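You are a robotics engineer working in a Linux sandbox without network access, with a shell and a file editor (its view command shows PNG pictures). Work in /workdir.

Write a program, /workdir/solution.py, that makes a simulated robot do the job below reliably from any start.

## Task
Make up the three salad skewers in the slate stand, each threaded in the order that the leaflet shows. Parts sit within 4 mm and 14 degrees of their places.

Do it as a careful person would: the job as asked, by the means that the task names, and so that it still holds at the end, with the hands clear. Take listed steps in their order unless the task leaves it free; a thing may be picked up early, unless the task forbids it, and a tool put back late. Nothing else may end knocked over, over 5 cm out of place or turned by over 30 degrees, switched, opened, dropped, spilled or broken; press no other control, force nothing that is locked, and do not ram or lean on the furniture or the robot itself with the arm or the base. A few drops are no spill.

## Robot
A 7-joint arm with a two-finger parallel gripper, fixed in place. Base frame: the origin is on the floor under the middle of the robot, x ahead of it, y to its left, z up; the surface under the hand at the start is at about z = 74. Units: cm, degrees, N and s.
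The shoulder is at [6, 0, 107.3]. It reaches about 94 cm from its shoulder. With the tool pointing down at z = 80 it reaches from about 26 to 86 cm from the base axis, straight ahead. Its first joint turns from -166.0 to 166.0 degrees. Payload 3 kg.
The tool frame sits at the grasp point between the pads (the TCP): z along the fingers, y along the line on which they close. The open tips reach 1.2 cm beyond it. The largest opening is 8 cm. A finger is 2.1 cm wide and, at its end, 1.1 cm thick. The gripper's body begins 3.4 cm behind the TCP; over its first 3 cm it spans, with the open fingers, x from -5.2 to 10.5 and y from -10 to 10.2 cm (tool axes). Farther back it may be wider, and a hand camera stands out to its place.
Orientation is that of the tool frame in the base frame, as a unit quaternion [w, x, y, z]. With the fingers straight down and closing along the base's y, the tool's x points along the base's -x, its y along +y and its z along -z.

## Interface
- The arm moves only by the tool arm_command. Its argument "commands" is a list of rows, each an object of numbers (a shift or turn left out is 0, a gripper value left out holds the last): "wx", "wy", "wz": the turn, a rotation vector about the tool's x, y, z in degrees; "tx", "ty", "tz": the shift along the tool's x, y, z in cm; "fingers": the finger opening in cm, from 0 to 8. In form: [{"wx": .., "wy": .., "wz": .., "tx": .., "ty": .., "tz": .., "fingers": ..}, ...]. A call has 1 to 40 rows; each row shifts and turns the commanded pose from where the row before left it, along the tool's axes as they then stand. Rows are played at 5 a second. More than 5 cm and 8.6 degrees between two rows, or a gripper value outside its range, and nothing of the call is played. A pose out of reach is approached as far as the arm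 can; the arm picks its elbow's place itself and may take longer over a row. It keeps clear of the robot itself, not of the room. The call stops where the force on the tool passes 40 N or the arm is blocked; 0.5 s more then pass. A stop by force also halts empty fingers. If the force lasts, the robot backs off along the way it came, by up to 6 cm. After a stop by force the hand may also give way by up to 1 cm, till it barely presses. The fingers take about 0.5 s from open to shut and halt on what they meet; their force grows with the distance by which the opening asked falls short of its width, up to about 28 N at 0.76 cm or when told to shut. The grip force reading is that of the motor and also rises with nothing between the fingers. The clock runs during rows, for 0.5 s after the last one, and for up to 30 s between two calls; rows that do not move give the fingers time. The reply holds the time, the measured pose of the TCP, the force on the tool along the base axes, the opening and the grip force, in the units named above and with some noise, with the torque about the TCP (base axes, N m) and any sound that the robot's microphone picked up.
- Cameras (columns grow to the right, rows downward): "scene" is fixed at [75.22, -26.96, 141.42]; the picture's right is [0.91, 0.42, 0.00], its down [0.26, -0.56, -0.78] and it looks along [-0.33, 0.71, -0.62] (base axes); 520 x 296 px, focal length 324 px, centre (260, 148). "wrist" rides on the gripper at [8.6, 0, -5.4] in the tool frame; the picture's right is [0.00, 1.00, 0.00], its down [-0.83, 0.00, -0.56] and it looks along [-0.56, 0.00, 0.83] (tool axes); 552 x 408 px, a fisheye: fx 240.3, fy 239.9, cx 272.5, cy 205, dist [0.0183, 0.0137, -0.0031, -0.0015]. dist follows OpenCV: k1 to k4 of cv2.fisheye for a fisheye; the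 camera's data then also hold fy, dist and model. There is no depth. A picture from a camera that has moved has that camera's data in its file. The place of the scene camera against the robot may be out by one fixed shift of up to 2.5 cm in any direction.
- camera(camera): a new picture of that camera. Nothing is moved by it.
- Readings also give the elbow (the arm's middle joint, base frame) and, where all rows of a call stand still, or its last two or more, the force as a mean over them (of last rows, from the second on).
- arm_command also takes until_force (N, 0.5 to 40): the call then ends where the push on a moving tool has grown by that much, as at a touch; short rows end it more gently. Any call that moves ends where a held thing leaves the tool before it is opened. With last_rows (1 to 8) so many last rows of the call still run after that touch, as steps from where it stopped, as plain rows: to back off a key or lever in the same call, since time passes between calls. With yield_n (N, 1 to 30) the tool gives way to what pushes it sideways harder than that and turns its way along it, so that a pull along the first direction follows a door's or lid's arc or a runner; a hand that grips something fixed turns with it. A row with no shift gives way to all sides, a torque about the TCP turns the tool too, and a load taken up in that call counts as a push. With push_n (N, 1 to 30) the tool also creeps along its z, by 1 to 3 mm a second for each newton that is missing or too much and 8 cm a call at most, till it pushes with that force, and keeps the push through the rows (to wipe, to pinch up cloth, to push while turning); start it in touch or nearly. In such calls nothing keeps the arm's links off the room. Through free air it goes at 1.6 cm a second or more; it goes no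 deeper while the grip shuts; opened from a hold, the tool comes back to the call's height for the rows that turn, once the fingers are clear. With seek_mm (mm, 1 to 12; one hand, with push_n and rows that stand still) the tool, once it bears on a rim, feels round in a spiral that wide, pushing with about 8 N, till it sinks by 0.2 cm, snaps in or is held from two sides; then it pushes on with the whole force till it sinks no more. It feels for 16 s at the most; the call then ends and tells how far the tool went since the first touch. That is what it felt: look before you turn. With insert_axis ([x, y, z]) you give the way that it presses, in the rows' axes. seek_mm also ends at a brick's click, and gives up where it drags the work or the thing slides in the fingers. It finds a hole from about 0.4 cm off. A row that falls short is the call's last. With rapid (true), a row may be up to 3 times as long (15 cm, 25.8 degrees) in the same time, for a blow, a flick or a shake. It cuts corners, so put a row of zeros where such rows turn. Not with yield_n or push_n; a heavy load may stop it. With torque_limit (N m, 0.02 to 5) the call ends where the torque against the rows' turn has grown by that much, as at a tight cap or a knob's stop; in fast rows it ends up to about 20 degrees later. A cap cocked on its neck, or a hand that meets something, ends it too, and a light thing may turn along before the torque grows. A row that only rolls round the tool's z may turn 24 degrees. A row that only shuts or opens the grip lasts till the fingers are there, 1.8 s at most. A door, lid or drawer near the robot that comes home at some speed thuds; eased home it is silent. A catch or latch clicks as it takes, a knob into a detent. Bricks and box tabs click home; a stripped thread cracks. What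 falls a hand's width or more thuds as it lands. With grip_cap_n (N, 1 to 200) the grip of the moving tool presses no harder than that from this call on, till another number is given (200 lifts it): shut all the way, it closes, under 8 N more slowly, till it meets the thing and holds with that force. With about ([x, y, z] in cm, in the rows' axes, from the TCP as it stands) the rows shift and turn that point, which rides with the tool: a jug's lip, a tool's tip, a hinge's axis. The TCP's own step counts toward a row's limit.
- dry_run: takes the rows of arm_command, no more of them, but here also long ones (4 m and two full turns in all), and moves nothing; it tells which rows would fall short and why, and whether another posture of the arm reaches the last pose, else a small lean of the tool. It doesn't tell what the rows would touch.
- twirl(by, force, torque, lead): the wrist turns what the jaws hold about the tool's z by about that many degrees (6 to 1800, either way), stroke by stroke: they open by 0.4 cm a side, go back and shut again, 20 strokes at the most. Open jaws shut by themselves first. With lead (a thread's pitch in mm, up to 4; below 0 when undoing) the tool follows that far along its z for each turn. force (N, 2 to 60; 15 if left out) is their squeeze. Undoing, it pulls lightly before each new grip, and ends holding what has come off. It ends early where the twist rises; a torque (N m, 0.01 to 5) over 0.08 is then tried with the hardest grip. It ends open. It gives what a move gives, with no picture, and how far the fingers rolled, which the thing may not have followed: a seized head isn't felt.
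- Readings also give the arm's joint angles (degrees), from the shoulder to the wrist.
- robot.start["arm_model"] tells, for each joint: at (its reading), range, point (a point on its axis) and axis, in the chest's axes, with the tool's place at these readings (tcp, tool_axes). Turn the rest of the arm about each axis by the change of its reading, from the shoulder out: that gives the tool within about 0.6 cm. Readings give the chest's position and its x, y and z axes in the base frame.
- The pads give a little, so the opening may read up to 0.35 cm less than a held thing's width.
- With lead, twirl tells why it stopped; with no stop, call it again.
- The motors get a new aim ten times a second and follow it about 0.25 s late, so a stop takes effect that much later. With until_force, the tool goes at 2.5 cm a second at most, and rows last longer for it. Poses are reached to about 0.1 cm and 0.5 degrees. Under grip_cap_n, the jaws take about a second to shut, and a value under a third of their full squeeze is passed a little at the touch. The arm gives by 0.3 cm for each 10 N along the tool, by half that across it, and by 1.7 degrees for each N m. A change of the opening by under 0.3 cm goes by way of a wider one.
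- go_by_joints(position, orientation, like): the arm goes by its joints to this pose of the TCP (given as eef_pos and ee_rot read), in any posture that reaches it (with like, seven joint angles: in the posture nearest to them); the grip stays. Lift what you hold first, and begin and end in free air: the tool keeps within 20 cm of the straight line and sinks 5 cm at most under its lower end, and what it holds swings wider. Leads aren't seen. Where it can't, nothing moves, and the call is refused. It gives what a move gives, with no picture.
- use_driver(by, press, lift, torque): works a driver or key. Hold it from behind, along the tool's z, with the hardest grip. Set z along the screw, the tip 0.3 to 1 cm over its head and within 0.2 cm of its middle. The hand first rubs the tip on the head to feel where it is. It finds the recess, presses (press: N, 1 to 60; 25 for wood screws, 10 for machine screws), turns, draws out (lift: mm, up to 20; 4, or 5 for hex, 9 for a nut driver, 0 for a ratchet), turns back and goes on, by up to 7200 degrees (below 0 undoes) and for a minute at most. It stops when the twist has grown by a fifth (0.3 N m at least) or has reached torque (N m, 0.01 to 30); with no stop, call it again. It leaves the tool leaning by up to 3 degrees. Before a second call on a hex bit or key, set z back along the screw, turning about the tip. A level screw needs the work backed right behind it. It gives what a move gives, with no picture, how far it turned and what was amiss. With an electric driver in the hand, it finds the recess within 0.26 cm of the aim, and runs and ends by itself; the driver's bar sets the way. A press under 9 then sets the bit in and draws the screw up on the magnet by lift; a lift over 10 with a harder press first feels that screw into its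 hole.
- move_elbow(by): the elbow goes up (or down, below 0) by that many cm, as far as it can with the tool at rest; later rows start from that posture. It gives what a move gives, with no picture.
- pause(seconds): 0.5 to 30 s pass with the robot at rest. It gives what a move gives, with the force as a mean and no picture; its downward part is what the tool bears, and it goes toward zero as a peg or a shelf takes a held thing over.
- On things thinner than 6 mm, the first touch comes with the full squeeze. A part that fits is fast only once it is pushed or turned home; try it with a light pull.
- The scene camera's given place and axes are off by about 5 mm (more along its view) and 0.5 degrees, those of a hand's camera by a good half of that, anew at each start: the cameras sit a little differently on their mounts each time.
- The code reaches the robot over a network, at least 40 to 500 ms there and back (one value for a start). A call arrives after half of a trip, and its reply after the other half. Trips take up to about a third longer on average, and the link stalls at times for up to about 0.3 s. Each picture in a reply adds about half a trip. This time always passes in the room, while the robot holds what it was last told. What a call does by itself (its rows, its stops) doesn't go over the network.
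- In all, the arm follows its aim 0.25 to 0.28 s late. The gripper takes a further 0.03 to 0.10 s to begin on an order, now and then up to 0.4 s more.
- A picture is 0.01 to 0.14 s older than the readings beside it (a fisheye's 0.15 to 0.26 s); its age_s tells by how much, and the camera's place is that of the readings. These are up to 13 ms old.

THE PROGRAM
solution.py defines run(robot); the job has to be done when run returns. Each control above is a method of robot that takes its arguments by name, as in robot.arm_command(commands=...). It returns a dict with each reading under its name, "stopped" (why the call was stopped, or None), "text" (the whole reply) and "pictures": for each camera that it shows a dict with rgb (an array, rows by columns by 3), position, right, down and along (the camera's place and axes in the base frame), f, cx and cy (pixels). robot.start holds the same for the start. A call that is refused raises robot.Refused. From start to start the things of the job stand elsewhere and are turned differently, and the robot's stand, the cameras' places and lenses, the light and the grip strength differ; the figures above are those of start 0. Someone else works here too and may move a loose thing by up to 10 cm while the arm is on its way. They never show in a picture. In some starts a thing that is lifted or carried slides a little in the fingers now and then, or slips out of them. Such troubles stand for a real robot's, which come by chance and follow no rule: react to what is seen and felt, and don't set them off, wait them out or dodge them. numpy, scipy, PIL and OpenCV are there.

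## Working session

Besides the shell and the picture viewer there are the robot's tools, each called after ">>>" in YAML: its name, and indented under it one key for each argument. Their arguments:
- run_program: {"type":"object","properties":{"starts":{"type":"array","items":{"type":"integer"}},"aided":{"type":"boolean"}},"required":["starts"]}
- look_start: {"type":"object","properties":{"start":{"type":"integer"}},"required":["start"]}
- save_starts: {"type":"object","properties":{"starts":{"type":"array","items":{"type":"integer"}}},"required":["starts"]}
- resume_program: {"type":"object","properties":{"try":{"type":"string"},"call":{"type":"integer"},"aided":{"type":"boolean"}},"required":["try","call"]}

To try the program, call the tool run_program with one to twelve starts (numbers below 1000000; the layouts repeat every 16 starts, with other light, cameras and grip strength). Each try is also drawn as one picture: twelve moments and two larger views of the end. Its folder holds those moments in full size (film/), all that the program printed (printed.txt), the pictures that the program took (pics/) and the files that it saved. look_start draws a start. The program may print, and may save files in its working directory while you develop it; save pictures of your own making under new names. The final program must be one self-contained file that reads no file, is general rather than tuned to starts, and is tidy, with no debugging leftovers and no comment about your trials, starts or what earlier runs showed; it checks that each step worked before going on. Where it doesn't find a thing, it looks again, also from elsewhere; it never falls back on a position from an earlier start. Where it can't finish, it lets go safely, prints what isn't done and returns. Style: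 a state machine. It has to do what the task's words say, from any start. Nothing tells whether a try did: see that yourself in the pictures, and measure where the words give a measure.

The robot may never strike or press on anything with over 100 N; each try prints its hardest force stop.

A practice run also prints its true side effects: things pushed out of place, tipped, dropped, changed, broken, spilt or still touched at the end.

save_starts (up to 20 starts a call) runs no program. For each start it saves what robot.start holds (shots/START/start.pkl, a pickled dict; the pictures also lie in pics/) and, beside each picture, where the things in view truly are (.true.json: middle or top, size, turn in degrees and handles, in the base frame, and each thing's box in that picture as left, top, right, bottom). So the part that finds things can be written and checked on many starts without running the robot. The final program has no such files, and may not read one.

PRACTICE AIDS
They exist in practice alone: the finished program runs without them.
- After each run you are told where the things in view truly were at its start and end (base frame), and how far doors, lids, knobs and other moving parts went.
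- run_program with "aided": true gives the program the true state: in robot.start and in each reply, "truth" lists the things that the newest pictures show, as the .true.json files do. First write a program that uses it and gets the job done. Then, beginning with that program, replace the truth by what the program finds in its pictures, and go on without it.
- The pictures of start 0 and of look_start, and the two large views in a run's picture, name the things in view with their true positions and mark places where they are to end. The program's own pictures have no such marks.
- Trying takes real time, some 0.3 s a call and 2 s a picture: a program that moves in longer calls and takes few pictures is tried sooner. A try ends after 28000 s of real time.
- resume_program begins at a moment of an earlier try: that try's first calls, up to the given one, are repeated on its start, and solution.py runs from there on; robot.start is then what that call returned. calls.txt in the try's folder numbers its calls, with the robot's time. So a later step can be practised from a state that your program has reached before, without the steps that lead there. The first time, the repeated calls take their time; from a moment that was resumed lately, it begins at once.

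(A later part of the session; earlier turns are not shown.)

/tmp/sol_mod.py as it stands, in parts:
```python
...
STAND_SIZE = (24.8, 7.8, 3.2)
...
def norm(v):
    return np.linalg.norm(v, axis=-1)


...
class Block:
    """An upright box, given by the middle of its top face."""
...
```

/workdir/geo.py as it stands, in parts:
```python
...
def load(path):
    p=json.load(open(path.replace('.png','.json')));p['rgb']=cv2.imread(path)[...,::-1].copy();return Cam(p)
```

```bash
cd /workdir && cat src/e_arm.py src/g_job.py e8.py rec.py mk.sh dev.py
```

```text
# ---------------------------------------------------------------- poses, reach and clearance
# A pose is (x, y, z, yaw, pitch): the fingers point down, the hand camera looks towards yaw,
# and pitch leans the fingers that way. Arrays of poses have one pose in a row.

SHOULDER = np.array([6.0, 0.0, 107.3])
UPPER_ARM, FOREARM = 32.7, 39.3
WRIST_BACK, WRIST_ASIDE = 20.7, 8.8
REACH = 70.5                        # from the shoulder to the wrist
YAW_RANGE = (-95.0, 185.0)          # counted from the direction in which the arm points
CAMERA_PLACE = np.array([8.6, 0.0, -5.4])
CAMERA_SIGHT = unit([-0.56, 0.0, 0.83])

BODY_BALLS = np.array(
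    [(0, y, -6.7, 3.3) for y in span(7, 2.33)]
    + [(x, y, -4.4, 1.0) for x in (-1.2, 1.2) for y in span(9, 1.5)]
    + [(x, 0, z, 1.8) for x in (-3.5, 4, 6.3, 8.8) for z in (-5.6, -8.0)]
    + [(0, 0, z, 4.7) for z in (-12, -16, -20)])


def pose(position, yaw, pitch=0.0):
    position = np.asarray(position, float)
    angles = [np.broadcast_to(a, position.shape[:-1])[..., None] for a in (yaw, pitch)]
    return np.concatenate([position, *angles], -1)


def raised(poses, height):
    return poses + height * np.eye(5)[2]


def tool_axes(yaw, pitch):
    yaw, pitch = np.broadcast_arrays(np.asarray(yaw, float), np.radians(pitch))
    y = heading(yaw + 90)
    z = heading(yaw) * np.sin(pitch)[..., None] - UP * np.cos(pitch)[..., None]
    return np.stack([np.cross(y, z), y, z], -1)


def pose_with(point, target, yaw, pitch):
    """The poses that bring a point of the tool frame to a target."""
    offset = (tool_axes(yaw, pitch) @ np.asarray(point, float)[..., None])[..., 0]
    return unwound(pose(target - offset, yaw, pitch))


def azimuth(poses):
    return np.degrees(np.arctan2(poses[..., 1] - SHOULDER[1], poses[..., 0] - SHOULDER[0]))


def unwound(poses):
    """The same poses, with the yaw at which the last joint is nearest the middle of its range."""
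    middle = azimuth(poses) + np.mean(YAW_RANGE)
    return pose(poses[..., :3], middle + wrap(poses[..., 3] - middle), poses[..., 4])


def wrist_of(poses):
    """The wrist's place, and the forearm's dip below the level, with the elbow up."""
    z = tool_axes(poses[..., 3], poses[..., 4])[..., 2]
    flange = poses[..., :3] - WRIST_BACK * z
    inward = -heading(azimuth(flange))
    wrist = flange + WRIST_ASIDE * unit(inward - z * (inward * z).sum(-1, keepdims=True))
    length = norm(wrist - SHOULDER)
    cosine = (FOREARM ** 2 + length ** 2 - UPPER_ARM ** 2) / (2 * FOREARM * length)
    dip = np.arccos(np.clip(cosine, -1, 1)) + np.arcsin((SHOULDER - wrist)[..., 2] / length)
    return wrist, np.degrees(dip) + 12


def reachable(poses):
    wrist, dip = wrist_of(poses)
    length, turned = norm(wrist - SHOULDER), poses[..., 3] - azimuth(poses)
    z = tool_axes(poses[..., 3], poses[..., 4])[..., 2]
    outward_lean = np.degrees(np.arctan2((z * heading(azimuth(wrist))).sum(-1), -z[..., 2]))
    return ((length < REACH) & (length > 24) & (dip + outward_lean < 112)
            & (turned > YAW_RANGE[0]) & (turned < YAW_RANGE[1]))


def drawn_in(poses, slack=1.5):
    """The same poses, moved towards the robot if they are at or beyond the end of its reach."""
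    excess = np.maximum(norm(wrist_of(poses)[0] - SHOULDER) - REACH + slack, 0)
    return pose(poses[..., :3] - 1.05 * excess[..., None] * heading(azimuth(poses)), poses[..., 3], poses[..., 4])


def looking_at(target, yaw, pitch, distance):
    return drawn_in(pose_with(CAMERA_PLACE + distance * CAMERA_SIGHT, target, yaw, pitch))


def finger_points(*openings):
    thickness = {1.2: 1.1, 0.0: 1.2, -1.5: 1.9, -3.0: 2.6}
    return np.array([(x, side * (opening / 2 + out * thick), z, 0.0) for opening in openings for side in (-1, 1)
                     for x in (-1.05, 0, 1.05) for z, thick in thickness.items() for out in (0, 1)])


def ball_clearance(centres, radii, solids):
    room = centres[..., 2] - COUNTER_Z - radii
    low, high = centres.reshape(-1, 3).min(0), centres.reshape(-1, 3).max(0)
    for solid in solids:
        if solid.distance((low + high) / 2) < norm(high - low) / 2 + np.max(radii) + 3:
            room = np.minimum(room, solid.distance(centres) - radii)
    return room.min(-1)


def tool_clearance(poses, balls, solids):
    """The least distance from balls (x, y, z, radius) of the tool frame to the counter and the solids."""
    centres = poses[:, None, :3] + balls[:, :3] @ tool_axes(poses[:, 3], poses[:, 4]).transpose(0, 2, 1)
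    return ball_clearance(centres, balls[:, 3], solids)


def body_clearance(poses, solids):
    """The same for the gripper's body, the camera, the wrist and the forearm."""
    wrist, dip = wrist_of(poses)
    dip = np.radians(dip)[:, None]
    back = UP * np.sin(dip) - heading(azimuth(wrist)) * np.cos(dip)
    side = heading(azimuth(wrist) + 90)
    centres = np.stack([wrist + a * back + b * side for a in (0, 6, 12, 20) for b in (-7, -2.5, 2.5, 7)], 1)
    return np.minimum(tool_clearance(poses, BODY_BALLS, solids), ball_clearance(centres, 5.3, solids))


def poses_between(a, b, step, turn_step):
    """Poses from a (left out) to b; the first and the last step are short."""
    n = int(np.ceil(max(norm((b - a)[:3]) / step, norm((b - a)[3:]) / turn_step, 1e-6)))
    shares = np.r_[0.5, np.ones(n - 1), 0.5] if n > 1 else np.ones(1)
    return a + (b - a) * (np.cumsum(shares) / shares.sum())[:, None]


# ---------------------------------------------------------------- the robot

class Trouble(Exception):
    """A step did not work out."""


class Arm:
    def __init__(self, robot):
        self.robot = robot
        self.mount = np.zeros(6)
        self.read(robot.start)

    def read(self, reply):
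        w, x, y, z = reply["ee_rot"]
        self.position = np.array(reply["eef_pos"], float)
        self.axes = Rotation.from_quat([x, y, z, w]).as_matrix()
        self.gap = reply["finger_gap"]
        self.force = np.array(reply["wrist_force"], float)
        expected = azimuth(self.position) - reply["joint angles"][6]
        yaw = expected + wrap(bearing(self.axes[:, 1]) - 90 - expected)
        pitch = np.degrees(np.arctan2(self.axes[:, 2] @ heading(yaw), -self.axes[2, 2]))
        self.pose = pose(self.position, yaw, pitch)

    def play(self, rows, **options):
        """Play rows; gives the reason if they were stopped."""
        for first in range(0, len(rows), 40):
            reply = self.robot.arm_command(commands=rows[first:first + 40], **options)
            self.read(reply)
            if reply["stopped"]:
                return reply["stopped"]
        return None

    def rows_along(self, way, step=4.6, turn_step=8.0):
        rows, position, axes = [], self.position, self.axes
        for a, b in zip([self.pose, *way], way):
            for p in poses_between(a, b, step, turn_step):
                next_axes = tool_axes(p[3], p[4])
                spin = np.degrees(Rotation.from_matrix(axes.T @ next_axes).as_rotvec())
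                spin *= min(1.0, 1.06 * turn_step / (norm(spin) + 1e-9))
                values = np.r_[(p[:3] - position) @ axes, spin]
                rows.append(dict(zip(("tx", "ty", "tz", "wx", "wy", "wz"), map(float, values))))
                position, axes = p[:3], axes @ turn(spin)
        return rows

    def follow(self, way, step=4.6, opening=None):
        rows = self.rows_along(way, step) + [{"tx": 0.0}] * 2
        if opening is not None:
            rows[0]["fingers"] = float(opening)
        stopped = self.play(rows)
        if stopped:
            raise Trouble(f"a move was stopped: {stopped}")

    def can_follow(self, way):
        return "would fall short" not in self.robot.dry_run(commands=self.rows_along(way, 15.0, 25.0)[:40])

    def shift(self, by, step=2.0, **options):
        """Go straight without turning; gives the reason if it was stopped."""
        n = int(np.ceil(norm(by) / step + 1e-6))
        row = dict(zip(("tx", "ty", "tz"), map(float, by @ self.axes / n)))
        return self.play([row] * n, **options)

    def place(self, point):
        """Where a point of the tool frame is now."""
        return self.position + self.axes @ point

    def trim(self, target, point=np.zeros(3), within=0.05):
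        """Bring a point of the tool frame exactly to a target close by."""
        for _ in range(7):
            error = target - self.place(point)
            if norm(error[:2]) < within and abs(error[2]) < 2 * within:
                return
            if self.shift(error, 0.5):
                raise Trouble("the hand met something")

    def grip(self, opening, force=200):
        self.play([{"fingers": float(opening)}, {"tx": 0.0}, {"tx": 0.0}], grip_cap_n=force)

    def look(self):
        return View(self.robot.camera(camera="wrist")["pictures"]["wrist"], self.mount, self.gap)


# ---------------------------------------------------------------- the job

class Job:
    def __init__(self, robot):
        self.robot = robot
        self.arm = Arm(robot)
        self.stand = self.board = self.holder = self.leaflet = None
        self.pieces = []

    def furniture(self):
        blocks = [block.solid() for block in (self.stand, self.board, self.holder) if block]
        return blocks + ([self.leaflet] if self.leaflet else [])

    def solids(self):
        rods = [Block(at_height(self.holder.point(k * HOLDER_PITCH), TIP_Z), 0.0, (1, 1, 16)).solid() for k in (-1, 0, 1)]
        return self.furniture() + rods

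    def route(self, goal, solids, load):
        """Up, across and down, as low as is clear."""
        here = self.arm.pose
        for z in np.arange(max(here[2], goal[2]), 112, 2.0):
            a, b = (raised(p, z - p[2]) for p in (here, goal))
            way = [a, drawn_in(a, 5), drawn_in(b, 5), b]
            path = np.vstack([poses_between(p, q, 1.5, 6) for p, q in zip(way, way[1:])])
            if min(body_clearance(path, solids).min(), tool_clearance(path, load, solids).min()) > 1.5:
                return [p for p, q in zip(way + [goal], [here] + way) if norm(p - q) > 0.01] or [goal]
        return None

    def hover(self, goal):
        self.arm.follow([goal])
        return self.arm.look()

    def find_stand(self):
        z = COUNTER_Z + PLATE_HEIGHT
        pictures = self.robot.start["pictures"]
        stand = find_stand(View(pictures["wrist"]), z) or find_stand(View(pictures["scene"]), z)
        views = [self.hover(looking_at(stand.top, stand.yaw + 90, 0, 30))]
        stand = find_stand(views[0], z)
        for yaw, pitch, distance in ((-80, 0, 25.5), (-40, -30, 25), (0, -25, 25), (70, -10, 25), (130, 0, 25.5)):
            views.append(self.hover(looking_at(stand.top, stand.yaw + 90 + yaw, pitch, distance)))
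        self.arm.mount, self.stand = calibrate(views, stand)

    def survey(self):
        stand = self.stand
        views = [self.hover(drawn_in(unwound(pose(at_height(stand.point(u, v), z), stand.yaw + 90 + yaw, pitch))))
                 for u, v, z, yaw, pitch in SURVEY]
        self.holder = find_block(views[:3], stand.point(-23, 5), stand.yaw + 90, (14, 14, 90), HOLDER_SIZE)
        self.leaflet = find_leaflet(views[1:2] + views[3:6], stand.point(8, 28), stand.yaw)
        self.board = find_block(views[4:5] + views[6:], stand.point(33, 4), stand.yaw, (13, 13, 30), BOARD_SIZE)
        self.pieces = spot_pieces(views, stand.point(15, 13), stand.yaw, (50, 29), self.board,
                                  [stand.solid(0.5), self.holder.solid(0.5), self.leaflet])


SURVEY = ((-19, 0, 97, 70, 0), (-22, 4, 97, 0, 0), (-14, -3, 97, 0, 0), (0, 8, 100, 0, -10), (16, -2, 100, 0, 0),
          (18, 12, 100, 0, -10), (34, 10, 100, 0, -10), (34, -4, 100, 0, 0), (46, 4, 100, 0, -10))
def run(robot):
    robot=Recorder(robot); j=Job(robot); j.find_stand(); j.survey(); a=j.arm
    print(a.mount, j.board, j.holder)
    meta=[]
    P=[]
    for n in KINDS: P+=[p for p in j.pieces if p[0]==n][:3]
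    P.sort(key=lambda p:p[1]@j.stand.along)
    first=False
    for name,c,sc in P:
        used=[]; files=[]
        for k in range(2):
            yaws=np.arange(0,360,15.); cand=np.vstack([looking_at(c,yaws,pitch,d) for pitch,d in ((5,13),(-10,15),(0,26))])
            cost=np.repeat([0,1.,4],24)+np.abs(cand[:,3]-a.pose[3])/200
            eye=cand[:,:3]+tool_axes(cand[:,3],cand[:,4])@CAMERA_PLACE
            d=unit(eye-c); cost+=np.abs(d[:,2]-0.78)*10
            for u in used: cost+=np.abs(np.abs(wrap(np.degrees(np.arctan2(d[:,1],d[:,0]))-u))-90)/20
            loc=np.einsum('nji,nj->ni',tool_axes(cand[:,3],cand[:,4]),-d)
            ok=reachable(cand)&(body_clearance(cand,j.solids())>2)&(tool_clearance(cand,finger_points(8),j.solids())>1.5)&(loc[:,0]>-0.76)
            for s in j.furniture()[:1]: ok&=~np.array([s.hides(c-0.8*UP,e) for e in eye])
            i=np.argmin(np.where(ok,cost,1e9)); used.append(bearing(d[i]))
            way=j.route(cand[i],j.solids(),finger_points(8))
            if first:
                a.can_follow(way); a.can_follow([raised(a.pose,0)+[60,0,0,0,0]]); first=False
            try: a.follow(way)
            except Trouble as t: print(t,cand[i])
            a.look(); files.append(len(robot.log)-1)
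        meta.append((name,c,files))
    robot.save(); _pickle.dump(dict(meta=meta,mount=a.mount,blocks=[(b.top,b.yaw) for b in (j.stand,j.board,j.holder)]),open('meta.pkl','wb'))


import pickle as _pickle
class Recorder:
    def __init__(s, robot):
        s._r=robot; s.start=robot.start; s.Refused=robot.Refused; s.log=[('start',{},s._strip(robot.start))]; s.truth=robot.start.get('truth'); s.last=robot.start
    def _strip(s,rep):
        return dict(rep)
    def __getattr__(s,name):
        f=getattr(s._r,name)
        def call(**k):
            rep=f(**k); s.log.append((name,k,s._strip(rep))); s.last=rep
            if rep.get('truth') is not None: s.truth=rep['truth']
            return rep
        return call
    def save(s):
        out=[]
        for n,k,rep in s.log:
            rep=dict(rep); rep['pictures']={c:{a:b for a,b in p.items() if a!='rgb'} for c,p in (rep.get('pictures') or {}).items()}
            out.append((n,k,rep))
        _pickle.dump(out,open('log.pkl','wb'))
cat src/*.py rec.py "$@" > solution.py
import sys,glob,json,pickle,os
_src=''.join(open(f).read() for f in sorted(glob.glob('/workdir/src/*.py')))
open('/tmp/sol_mod.py','w').write(_src); sys.path.insert(0,'/tmp')
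import sol_mod as S
from sol_mod import *
from tile import tile
np.set_printoptions(precision=2,suppress=True,linewidth=170)
def loadview(path,mount=None):
    p=json.load(open(path.replace('.png','.json')));p['rgb']=cv2.imread(path)[...,::-1].copy();return View(p,mount)
def bgr(I): return np.clip(I[...,::-1],0,255).astype(np.uint8).copy()
def dataset(s):
    d=pickle.load(open('/workdir/cache.pkl','rb'))[s]
    return [loadview(f,d['mount']) for f in d['files'][1:]],Block(d['top'],d['yaw'],STAND_SIZE),d['truth']
def closeups():
    out=[]
    for d in sorted(glob.glob('/workdir/runs/011_*')+glob.glob('/workdir/runs/012_*')):
        m=pickle.load(open(d+'/meta.pkl','rb')); L=pickle.load(open(d+'/log.pkl','rb'))
        T=[t for n,k,rep in L for t in rep.get('truth') or []]
        names=dict(zip([i for i,l in enumerate(L) if l[0] in('start','camera')],sorted(glob.glob(d+'/pics/*_wrist.png'))))
        blocks=[Block(t,y,s) for (t,y),s in zip(m['blocks'],(STAND_SIZE,BOARD_SIZE,HOLDER_SIZE))]
        if d.endswith('start5'): blocks[1].top=blocks[1].top+4.2*blocks[1].across
        for name,c,files in m['meta']:
            t=min((t for t in T if name in t['name']),key=lambda t:norm(np.array(t['centre'])-c))
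            if norm(np.array(t['centre'])-c)>2: t=None
            out.append(dict(dir=d,name=name,c=c,files=[names[f] for f in files],truth=t,mount=m['mount'],blocks=blocks))
    return out
def draw_piece(w,p,edge=None,half=45,size=210):
    u,v=w.project(p.middle).astype(int); I=np.pad(w.rgb,((60,60),(60,60),(0,0)))[v-half+60:v+half+60,u-half+60:u+half+60]
    if p.name=='olive': I=255*(I/255)**.6
    k=size/(2*half); I=cv2.resize(bgr(I),(size,size),interpolation=cv2.INTER_CUBIC); f=lambda q:((q-[u-half,v-half]+.5)*k-.5)
    cv2.polylines(I,[(cv2.convexHull(f(w.project(p.surface())).astype(np.float32))*16).astype(np.int32)],True,(255,255,0),1,cv2.LINE_AA,4)
    m,n,fc=facing_end(w,p); cv2.circle(I,tuple((f(w.project(m))*16).astype(int)),30,(255,0,255),-1,cv2.LINE_AA,4)
    if edge is not None:
        for e in edge: cv2.circle(I,tuple(f(e).round().astype(int)),1,(0,0,0),-1)
    return I
def sheet(ims,cols,path='/workdir/v/o.png'):
    ims=list(ims)
    while len(ims)%cols: ims.append(ims[0]*0)
    cv2.imwrite(path,np.vstack([np.hstack(ims[i:i+cols]) for i in range(0,len(ims),cols)]))
```

```bash
cd /workdir && cat t10.py; cat t5.py; cat tile.py; ls runs; ls runs/012_start15 runs/012_start15/film; cat runs/012_start15/printed.txt | head -20; python3 -c "
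import pickle
L=pickle.load(open('runs/012_start15/log.pkl','rb'))
for t in L[0][2]['truth']: print(t)
print(L[1][2]['text'])
"
```

```text
from dev import *
import time
C=closeups(); ims=[]; E={}
for c in C:
    t=c['truth']; V=[loadview(f,c['mount']) for f in c['files']]; t0=time.time()
    st,board,holder=c['blocks']
    F=spot_pieces(V,c['c'],0.,(12,12),board,[st.solid(.5),holder.solid(.5)],(c['name'],))
    if not F: print('no spot',c['dir'],c['name']); continue
    place=min(F,key=lambda f:norm(f[1]-c['c']))[1]
    p=measure_upright(V,c['name'],place); up=p is not None
    if not up: p=measure_tilted(V,c['name'],place)
    if p is None: print('none',c['dir'],c['name']); continue
    tt=t and min(t['tilt'],180-t['tilt']); err=p.middle-t['centre'] if t else np.zeros(3)
    bad=not up or abs(p.tilt-(tt or 0))>5 or norm(err[:2])>.25
    if t and tt==0 and up: E.setdefault(c['name'],[]).append(np.r_[err,wrap(bearing(p.axes[:,0])-t['yaw'],90),bore_evidence(V,p)])
    if bad:
        print(c['dir'][-7:],c['name'],tt,'tilt %.0f'%p.tilt,up,'ev %.2f'%bore_evidence(V,p),err,'%.1fs'%(time.time()-t0))
        I=np.hstack([draw_piece(w,p,edge_pixels(w,p,.35)) for w in V]); cv2.putText(I,c['dir'][-7:]+' %s %.0f'%(tt,p.tilt),(3,15),0,.5,(255,0,255)); ims.append(I)
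for k,e in E.items(): print(k,np.mean(e,0),np.std(e,0),np.min(e,0)[-1])
sheet(ims[:32],4)
from dev import *
import time
for s in map(int,sys.argv[1:]) if len(sys.argv)>1 else range(16):
    V,st,T=dataset(s); t0=time.time()
    K=np.array([t['centre'] for t in T if 'skewer' in t['name']])
    top,yaw,c=find_rectangle([V[i] for i in (10,12,13,14)],at_height(st.point(33,4),75.2),st.yaw,(13,13,30),BOARD_SIZE); board=Block(top,yaw,BOARD_SIZE); d=top-st.top; t1=time.time()
    print(s,'board',np.r_[d@st.along,d@st.across,yaw-st.yaw,c],end=' ')
    top,yaw,c=find_rectangle(V[6:9],at_height(st.point(-23,5),77.4),st.yaw+90,(14,14,90),HOLDER_SIZE); holder=Block(top,yaw,HOLDER_SIZE); t2=time.time()
    print('holder',np.r_[(top-K.mean(0))[:2],wrap(yaw-bearing(K[2]-K[0]),180),c],end=' ')
    LV=[V[i] for i in (7,9,10,11)]
    top,yaw,c=find_rectangle(LV,at_height(st.point(10,30),PANEL_Z),st.yaw,(13,13,30),PANEL_SIZE,30,True); d=top-st.top; t3=time.time()
    print('leaf',np.r_[d@st.along,d@st.across,yaw-st.yaw,c])
    leaf=find_leaflet(LV,st.point(10,30),st.yaw); t4=time.time()
    F=spot_pieces(V[6:],st.point(15,13),st.yaw,(50,29),board,[st.solid(.3),holder.solid(.3),leaf]); t5=time.time()
    out=[]
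    for n,p,sc in F:
        m=[norm((np.array(t['centre'])-p)[:2]) for t in T if n in t['name']]
        out.append(f"{n[:3]}{sc:.2f}/{min(m):.1f}" if min(m)<1.5 else f"*{n[:3]}{sc:.2f}@{(p-st.top)@st.along:.0f},{(p-st.top)@st.across:.0f}")
    print('   ',len(F),[sum(f[0]==n for f in F) for n in KINDS],' '.join(out),np.diff([t0,t1,t2,t3,t4,t5]).round(1))
import sys,cv2,numpy as np
def tile(files,out,cols=2,scale=1.0,labels=None):
    ims=[cv2.imread(f) if isinstance(f,str) else f for f in files]
    ims=[cv2.resize(i,None,fx=scale,fy=scale,interpolation=cv2.INTER_CUBIC) for i in ims]
    h=max(i.shape[0] for i in ims);w=max(i.shape[1] for i in ims)
    rows=(len(ims)+cols-1)//cols
    T=np.zeros((rows*h,cols*w,3),np.uint8)
    for k,i in enumerate(ims):
        r,c=divmod(k,cols);T[r*h:r*h+i.shape[0],c*w:c*w+i.shape[1]]=i
        cv2.putText(T,str(labels[k] if labels else k),(c*w+3,r*h+16),0,0.55,(255,0,255),2)
    cv2.imwrite(out,T)
if __name__=='__main__':
    tile(sys.argv[4:],sys.argv[1],int(sys.argv[2]),float(sys.argv[3]))
002_start1
003_start0
004_start0
005_start0
006_start0
007_start0
008_start0
009_start0
009_start1
009_start2
009_start3
010_start10
010_start11
010_start12
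010_start13
010_start14
010_start15
010_start4
010_start5
010_start6
010_start7
010_start8
010_start9
011_start16
012_start10
012_start14
012_start15
012_start2
012_start3
012_start5
012_start8
runs/012_start15:
calls.txt
film
film.png
log.pkl
meta.pkl
pics
printed.txt
solution.py

runs/012_start15/film:
00_0s.png
01_12s.png
02_26s.png
03_39s.png
04_57s.png
05_70s.png
06_77s.png
07_90s.png
08_103s.png
09_116s.png
10_130s.png
11_143s.png
[ 0.19092966 -0.09539961  0.09581361 -0.15587153  0.03776752 -0.00616521] Block(top=array([40.75235929, 29.55701278, 75.2       ]), yaw=np.float64(-45.18821935834353), size=(29.7, 29.7, 1.2)) Block(top=array([ 4.32743339, 70.98963997, 77.4       ]), yaw=np.float64(14.319509010898674), size=(14.0, 6.0, 3.4))
{'name': 'steel skewer', 'centre': [0.0, 69.8, 82.5], 'size': [1.2, 0.3, 15.0], 'yaw': 15.0, 'tilt': 0, 'foot_top_z': [75.0, 90.0]}
{'name': 'steel skewer', 'centre': [4.3, 71.0, 82.5], 'size': [1.2, 0.3, 15.0], 'yaw': 15.0, 'tilt': 0, 'foot_top_z': [75.0, 90.0]}
{'name': 'steel skewer', 'centre': [8.7, 72.1, 82.5], 'size': [1.2, 0.3, 15.0], 'yaw': 15.0, 'tilt': 0, 'foot_top_z': [75.0, 90.0]}
{'name': 'cucumber chunk', 'centre': [32.0, 44.6, 74.7], 'size': [3.4, 3.4, 1.4], 'yaw': -169.0, 'tilt': 0, 'foot_top_z': [74.0, 75.4]}
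{'name': 'cheese cube', 'centre': [44.1, 31.7, 76.2], 'size': [2.0, 2.0, 2.0], 'yaw': 157.0, 'tilt': 0, 'foot_top_z': [75.2, 77.2]}
{'name': 'cherry tomato', 'centre': [58.8, 40.9, 75.1], 'size': [2.6, 2.6, 2.3], 'yaw': 44.0, 'tilt': 0, 'foot_top_z': [74.0, 76.3]}
{'name': 'carrot chunk', 'centre': [20.6, 71.0, 74.6], 'size': [2.6, 2.6, 1.3], 'yaw': 7.0, 'tilt': 0, 'foot_top_z': [74.0, 75.3]}
{'name': 'black olive', 'centre': [4.0, 42.9, 75.0], 'size': [1.9, 1.9, 2.1], 'yaw': 99.0, 'tilt': 0, 'foot_top_z': [74.0, 76.1]}
{'name': 'carrot chunk', 'centre': [18.1, 35.1, 74.6], 'size': [2.6, 2.6, 1.3], 'yaw': -76.0, 'tilt': 0, 'foot_top_z': [74.0, 75.3]}
{'name': 'cherry tomato', 'centre': [55.2, 13.5, 75.2], 'size': [2.6, 2.6, 2.3], 'yaw': -148.0, 'tilt': 67, 'foot_top_z': [73.2, 77.3]}
{'name': 'cucumber chunk', 'centre': [51.3, 27.3, 75.9], 'size': [3.4, 3.4, 1.4], 'yaw': -137.0, 'tilt': 0, 'foot_top_z': [75.2, 76.6]}
{'name': 'black olive', 'centre': [10.0, 40.7, 75.0], 'size': [1.9, 1.9, 2.1], 'yaw': 2.0, 'tilt': 0, 'foot_top_z': [74.0, 76.1]}
{'name': 'cheese cube', 'centre': [62.6, 32.0, 75.0], 'size': [2.0, 2.0, 2.0], 'yaw': 23.0, 'tilt': 0, 'foot_top_z': [74.0, 76.0]}
{'name': 'cheese cube', 'centre': [19.7, 25.7, 75.0], 'size': [2.0, 2.0, 2.0], 'yaw': 36.0, 'tilt': 90, 'foot_top_z': [74.0, 76.0]}
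{'name': 'black olive', 'centre': [33.9, 34.5, 76.2], 'size': [1.9, 1.9, 2.1], 'yaw': -39.0, 'tilt': 0, 'foot_top_z': [75.2, 77.3]}
{'name': 'carrot chunk', 'centre': [34.8, 9.5, 74.6], 'size': [2.6, 2.6, 1.3], 'yaw': -139.0, 'tilt': 0, 'foot_top_z': [74.0, 75.3]}
clock: 2.5
eef_pos: [8.55, 43.66, 96.74]
ee_rot: [-0.002, -0.382, 0.924, -0.001]
wrist_force: [0.3, 0.7, 0.2]
mean force: [-0.06, 0.19, 0.34]
torque: [-0.02, -0.04, -0.01]
finger_gap: 8.0
grip_force: 0.1
joint angles: [66.5, -10.5, 20.4, 146.7, 5.5, 43.4, 37.6]
elbow: [3.95, 2.64, 139.92]
joints allow a turn about the tool's z of: [80.0, -250.0]
chest position: [0.0, -0.01, 107.3]
chest axes: [[1.0, 0.0, 0.0], [0.0, 1.0, 0.0], [0.0, 0.0, 1.0]]
```

View /workdir/start0/pics/000_scene.png

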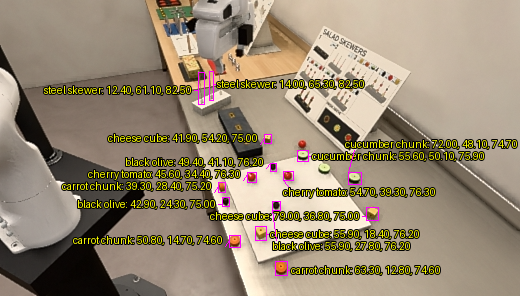

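```bash
cd /workdir && cat cache.py && python3 -c "
from dev import *
D=pickle.load(open('cache.pkl','rb'))
for s in range(16):
    d=D[s]; st=Block(d['top'],d['yaw'],STAND_SIZE)
    T=d['truth']; seen=[]
    for t in T:
        if not any(norm(np.array(t['centre'])-q['centre'])<0.8 for q in seen): seen.append(t)
    print(s,'stand',st.top[:2].round(0),round(st.yaw),'r=%.0f'%norm(st.top[:2]-[6,0]),len(seen),end=' | ')
    for t in seen:
        if t['tilt']>0 and 'skewer' not in t['name']:
            c=np.array(t['centre']); dd=c-st.top
            near=min(norm((c-q['centre'])[:2]) for q in seen if q is not t)
            print(t['name'].split()[-1 if 'ch' not in t['name'].split()[-1] and 'cube' not in t['name'] else 0],t['tilt'],'z%.1f'%c[2],'r%.0f'%norm(c[:2]-[6,0]),'uv %.0f,%.0f'%(dd@st.along,dd@st.across),'n%.1f'%near,end='; ')
    print()
"
```

```text
from dev import *
D={}
for s in range(16):
    d=f'runs/009_start{s}' if s<4 else f'runs/010_start{s}'
    L=pickle.load(open(d+'/log.pkl','rb'))
    files=sorted(glob.glob(d+'/pics/*_wrist.png'))
    V=[loadview(f) for f in files]
    st=find_stand(V[1],77.3)
    mount,st=calibrate(V[1:7],st)
    T=[]
    for n,k,rep in L:
        for t in rep.get('truth') or []:
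            if not any(u['name']==t['name'] and norm(np.array(u['centre'])-t['centre'])<0.8 for u in T): T.append(t)
    D[s]=dict(files=files,mount=mount,top=st.top,yaw=st.yaw,truth=T,dir=d)
    print(s,len(T),mount,st.top,round(st.yaw,1),sorted(set(t['name'] for t in T)) if s==0 else '')
pickle.dump(D,open('cache.pkl','wb'))
0 stand [32. 53.] -45 r=59 17 | cheese 90 z75.0 r82 uv 45,22 n13.3; carrot 90 z75.2 r44 uv 23,-12 n5.5; 
1 stand [21. 64.] -45 r=65 16 | 
2 stand [25. 53.] -45 r=56 16 | carrot 38 z75.3 r40 uv 31,-11 n10.2; 
3 stand [25. 60.] -45 r=63 17 | olive 180 z75.0 r43 uv 37,-13 n7.0; cheese 90 z75.0 r73 uv 50,14 n5.0; 
4 stand [14. 57.] -45 r=57 16 | tomato 90 z75.2 r34 uv 27,-13 n11.4; 
5 stand [21. 57.] -45 r=59 16 | olive 90 z74.9 r40 uv 43,-13 n5.4; 
6 stand [14. 57.] -45 r=57 16 | 
7 stand [45. 35.] -90 r=52 16 | 
8 stand [28. 49.] -45 r=54 16 | tomato 138 z75.3 r50 uv 14,-1 n12.0; olive 90 z74.9 r61 uv 53,-0 n11.5; 
9 stand [32. 53.] -45 r=59 16 | cheese 90 z75.0 r81 uv 51,18 n17.5; 
10 stand [28. 57.] -45 r=61 16 | olive 90 z74.9 r71 uv 19,15 n6.4; 
11 stand [32. 60.] -45 r=65 16 | tomato 113 z75.2 r65 uv 54,-2 n9.6; 
12 stand [28. 50.] -45 r=54 17 | 
13 stand [25. 53.] -45 r=56 16 | 
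14 stand [55. 35.] -90 r=60 16 | tomato 138 z75.3 r65 uv 53,14 n12.8; carrot 90 z75.2 r47 uv 16,-6 n4.9; 
15 stand [14. 50.] -45 r=50 16 | tomato 67 z75.2 r51 uv 54,3 n14.3; cheese 90 z75.0 r29 uv 21,-13 n9.5; 
```

```bash
cd /workdir && cat e7.py | head -80; ls runs/007_start0/pics | head -50; cat runs/007_start0/printed.txt | head -60
```

```text
def run(robot):
    robot=Recorder(robot)
    a=Arm(robot)
    st=find_stand(View(robot.start['pictures']['wrist']),77.3) or find_stand(View(robot.start['pictures']['scene']),77.3)
    out=st.yaw+90
    def view(p,yaw,pitch=0):
        a.go(p,down(yaw,pitch),step=4.5,turn=8,still=1); return View(a.take(robot.camera(camera='wrist'))['pictures']['wrist'])
    def aim(T,yaw,pitch,z=93):
        R=down(yaw,pitch); o=R@CAM_P; d=R@CAM_R[:,2]; t=(z+o[2]-T[2])/-d[2]
        return view(T-t*d-o,yaw,pitch)
    V=[aim(st.top,out,0,97)]
    st=find_stand(V[0],77.3)
    for dy,pitch in ((-80,0),(-40,-30),(70,-10),(130,0),(0,-25)):
        V.append(aim(st.top,out+dy,pitch))
    r=calibrate(V,st); print(r and (r[0],r[1].top,r[1].yaw)); st=r[1]
    for u,v,z,dy,pitch in ((-14,-3,97,0,0),(-22,4,97,0,0),(-19,0,97,70,0),(0,8,100,0,-10),(16,-2,100,0,0),(18,12,100,0,-10),(34,10,100,0,-10),(34,-4,100,0,0),(46,4,100,0,-10)):
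        view(at_height(st.point(u,v),z),out+dy,pitch)
    robot.save()
097_wrist.json
097_wrist.png
101_wrist.json
101_wrist.png
112_wrist.json
112_wrist.png
116_wrist.json
116_wrist.png
119_wrist.json
119_wrist.png
121_wrist.json
121_wrist.png
124_wrist.json
124_wrist.png
129_wrist.json
129_wrist.png
140_wrist.json
140_wrist.png
145_wrist.json
145_wrist.png
152_wrist.json
152_wrist.png
155_wrist.json
155_wrist.png
158_wrist.json
158_wrist.png
163_wrist.json
163_wrist.png
170_wrist.json
170_wrist.png
175_wrist.json
175_wrist.png
177_wrist.json
177_wrist.png
179_wrist.json
179_wrist.png
183_wrist.json
183_wrist.png
187_wrist.json
187_wrist.png
197_wrist.json
197_wrist.png
202_wrist.json
202_wrist.png
209_wrist.json
209_wrist.png
211_wrist.json
211_wrist.png
215_wrist.json
215_wrist.png
cucumber t 115.4 p [55.66 50.04 76.53] F [0.5, -0.3, 0.2] T [-0.03, 0.03, 0.01] gap 3.22 gf 8.4 J [45.9, 51.8, -0.8, 86.4, 1.3, 41.8, -0.4] None
{'name': 'cucumber chunk', 'centre': [55.6, 50.0, 75.9], 'yaw': -79.0, 'tilt': 0}
{'name': 'cucumber chunk', 'centre': [26.1, 58.8, 91.8], 'yaw': -79.0, 'tilt': 0} {'name': 'steel skewer', 'centre': [26.2, 58.7, 82.5], 'yaw': 135.0, 'tilt': 0} [ 0.    0.01 -0.64]
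1
down t 124.7 p [26.36 58.52 88.89] F [0.2, 0.4, 0.4] T [-0.04, -0.01, 0.0] gap 3.24 gf 8.2 J [65.3, 25.6, 5.7, 111.9, -3.1, 42.5, 27.7] None
{'name': 'cucumber chunk', 'centre': [26.3, 58.5, 88.3], 'yaw': -79.0, 'tilt': 0} {'name': 'steel skewer', 'centre': [26.2, 58.6, 82.5], 'yaw': 135.0, 'tilt': 1}

{'name': 'cucumber chunk', 'centre': [26.2, 58.7, 79.7], 'yaw': -79.0, 'tilt': 0} {'name': 'steel skewer', 'centre': [26.2, 58.7, 82.5], 'yaw': 135.0, 'tilt': 0}
STOP stopped in row 3: the force on the tool passed its limit at 40 N (the readings are from after the stop); the commanded pose is now the measured one
STOP stopped in row 1: the force on the tool passed its limit at 41 N (the readings are from after the stop); the commanded pose is now the measured one
STOP stopped in row 1: the force on the tool passed its limit at 52 N (the readings are from after the stop); the commanded pose is now the measured one
carrot t 147.8 p [63.46 13.47 76.27] F [-3.4, 8.9, 24.2] T [0.41, 0.39, -0.11] gap 2.38 gf 8.4 J [20.2, 37.3, -6.7, 116.4, 18.2, 26.5, -21.7] None
{'name': 'carrot chunk', 'centre': [63.1, 13.4, 74.7], 'yaw': -2.0, 'tilt': 3}
{'name': 'carrot chunk', 'centre': [31.6, 52.8, 91.1], 'yaw': 23.0, 'tilt': 2} {'name': 'steel skewer', 'centre': [31.8, 53.1, 82.5], 'yaw': 135.0, 'tilt': 0} [-0.3  -0.31 -1.54]
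5
down t 164.9 p [32.39 53.49 89.6 ] F [0.1, 0.3, -0.9] T [0.01, 0.01, -0.01] gap 2.32 gf 8.3 J [58.3, 21.7, 5.7, 116.9, -3.5, 41.8, 21.0] None
{'name': 'carrot chunk', 'centre': [32.1, 53.2, 88.1], 'yaw': 23.0, 'tilt': 2} {'name': 'steel skewer', 'centre': [31.9, 53.1, 82.5], 'yaw': 135.0, 'tilt': 1}

{'name': 'carrot chunk', 'centre': [31.7, 53.0, 79.6], 'yaw': 23.0, 'tilt': 0} {'name': 'steel skewer', 'centre': [31.8, 53.0, 82.5], 'yaw': 135.0, 'tilt': 0}
cheese t 182.3 p [55.93 18.37 76.58] F [0.6, 0.2, -0.5] T [-0.02, -0.02, 0.02] gap 1.96 gf 8.1 J [28.9, 30.9, -7.4, 128.6, 11.0, 21.0, -42.7] None
{'name': 'cheese cube', 'centre': [55.6, 17.9, 76.2], 'yaw': -35.0, 'tilt': 1}
{'name': 'cheese cube', 'centre': [36.9, 47.0, 92.2], 'yaw': -46.0, 'tilt': 1} {'name': 'steel skewer', 'centre': [37.4, 47.4, 82.5], 'yaw': 135.0, 'tilt': 0} [-0.37 -0.4  -0.34]
1
down t 191.8 p [37.87 47.84 88.24] F [-0.3, -0.4, -0.2] T [0.03, -0.01, -0.02] gap 1.96 gf 8.4 J [54.6, 20.0, 1.7, 122.2, -0.5, 37.7, 12.0] None
{'name': 'cheese cube', 'centre': [37.5, 47.5, 87.9], 'yaw': -46.0, 'tilt': 1} {'name': 'steel skewer', 'centre': [37.4, 47.4, 82.5], 'yaw': 135.0, 'tilt': 0}

{'name': 'cheese cube', 'centre': [37.5, 47.4, 80.0], 'yaw': -46.0, 'tilt': 0} {'name': 'steel skewer', 'centre': [37.4, 47.4, 82.5], 'yaw': 135.0, 'tilt': 0}
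STOP stopped in row 3: the force on the tool passed its limit at 40 N (the readings are from after the stop); the commanded pose is now the measured one
STOP stopped in row 1: the force on the tool passed its limit at 52 N (the readings are from after the stop); the commanded pose is now the measured one
STOP stopped in row 1: the force on the tool passed its limit at 49 N (the readings are from after the stop); the commanded pose is now the measured one
STOP stopped in row 1: the force on the tool passed its limit at 45 N (the readings are from after the stop); the commanded pose is now the measured one
cheese t 211.6 p [42.2  54.48 76.46] F [-0.4, 0.6, 0.7] T [0.01, 0.0, 0.03] gap 1.95 gf 8.1 J [45.8, 46.4, 10.8, 97.4, -5.5, 40.8, -44.6] None
{'name': 'cheese cube', 'centre': [42.2, 54.2, 75.0], 'yaw': 12.0, 'tilt': 1}
{'name': 'cheese cube', 'centre': [25.8, 58.4, 91.1], 'yaw': -45.0, 'tilt': 0} {'name': 'steel skewer', 'centre': [26.1, 58.7, 82.5], 'yaw': 135.0, 'tilt': 0} [-0.17 -0.23 -1.34]
5
down t 225.9 p [26.26 59.06 89.42] F [0.1, 0.7, 0.0] T [0.02, 0.0, 0.03] gap 1.94 gf 8.4 J [64.2, 25.9, 7.2, 110.7, -4.4, 43.6, 29.2] None
{'name': 'cheese cube', 'centre': [26.1, 58.9, 88.1], 'yaw': -45.0, 'tilt': 0} {'name': 'steel skewer', 'centre': [26.1, 58.8, 82.5], 'yaw': 135.0, 'tilt': 0}

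{'name': 'cheese cube', 'centre': [26.2, 58.7, 81.4], 'yaw': -45.0, 'tilt': 0} {'name': 'steel skewer', 'centre': [26.2, 58.7, 82.5], 'yaw': 135.0, 'tilt': 0}
tomato t 239.9 p [54.7  39.31 76.52] F [-0.3, 0.0, 0.5] T [-0.02, -0.01, 0.01] gap 2.52 gf 8.0 J [40.1, 40.8, -1.2, 108.3, 1.8, 30.8, -7.6] None
{'name': 'cherry tomato', 'centre': [54.4, 39.0, 76.4], 'yaw': -170.0, 'tilt': 0}
{'name': 'cherry tomato', 'centre': [31.4, 52.7, 92.2], 'yaw': -171.0, 'tilt': 0} {'name': 'steel skewer', 'centre': [31.9, 53.0, 82.5], 'yaw': 135.0, 'tilt': 0} [-0.28 -0.31 -0.14]
5
down t 255.0 p [32.08 53.28 88.  ] F [0.8, -1.2, -0.8] T [-0.01, 0.0, 0.03] gap 2.51 gf 8.2 J [59.0, 22.9, 5.0, 118.0, -3.4, 39.3, 21.3] None
{'name': 'cherry tomato', 'centre': [31.8, 53.0, 87.8], 'yaw': -171.0, 'tilt': 0} {'name': 'steel skewer', 'centre': [31.9, 53.0, 82.5], 'yaw': 135.0, 'tilt': 0}

{'name': 'cherry tomato', 'centre': [31.8, 53.0, 81.4], 'yaw': -171.0, 'tilt': 0} {'name': 'steel skewer', 'centre': [31.9, 53.0, 82.5], 'yaw': 135.0, 'tilt': 0}
STOP stopped in row 3: the force on the tool passed its limit at 40 N (the readings are from after the stop); the commanded pose is now the measured one
olive t 269.6 p [55.87 27.82 76.59] F [0.3, -0.6, 0.7] T [0.02, -0.01, 0.01] gap 1.82 gf 8.0 J [34.3, 34.6, -4.6, 120.7, 6.2, 24.8, -20.2] None
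{'name': 'black olive', 'centre': [55.6, 27.6, 76.3], 'yaw': 174.0, 'tilt': 0}
{'name': 'black olive', 'centre': [37.4, 47.0, 92.4], 'yaw': 174.0, 'tilt': 0} {'name': 'steel skewer', 'centre': [37.4, 47.4, 82.5], 'yaw': 135.0, 'tilt': 0} [-0.25 -0.29 -0.29]
1
down t 278.7 p [37.81 48.11 88.32] F [-0.3, -0.2, 0.3] T [0.0, -0.01, 0.0] gap 1.82 gf 8.2 J [53.3, 20.2, 3.2, 121.7, -1.4, 38.0, 12.4] None
{'name': 'black olive', 'centre': [37.5, 47.8, 88.0], 'yaw': 174.0, 'tilt': 0} {'name': 'steel skewer', 'centre': [37.5, 47.6, 82.5], 'yaw': 135.0, 'tilt': 2}

{'name': 'black olive', 'centre': [37.5, 47.4, 82.0], 'yaw': 173.0, 'tilt': 0} {'name': 'steel skewer', 'centre': [37.5, 47.4, 82.5], 'yaw': 135.0, 'tilt': 0}
```

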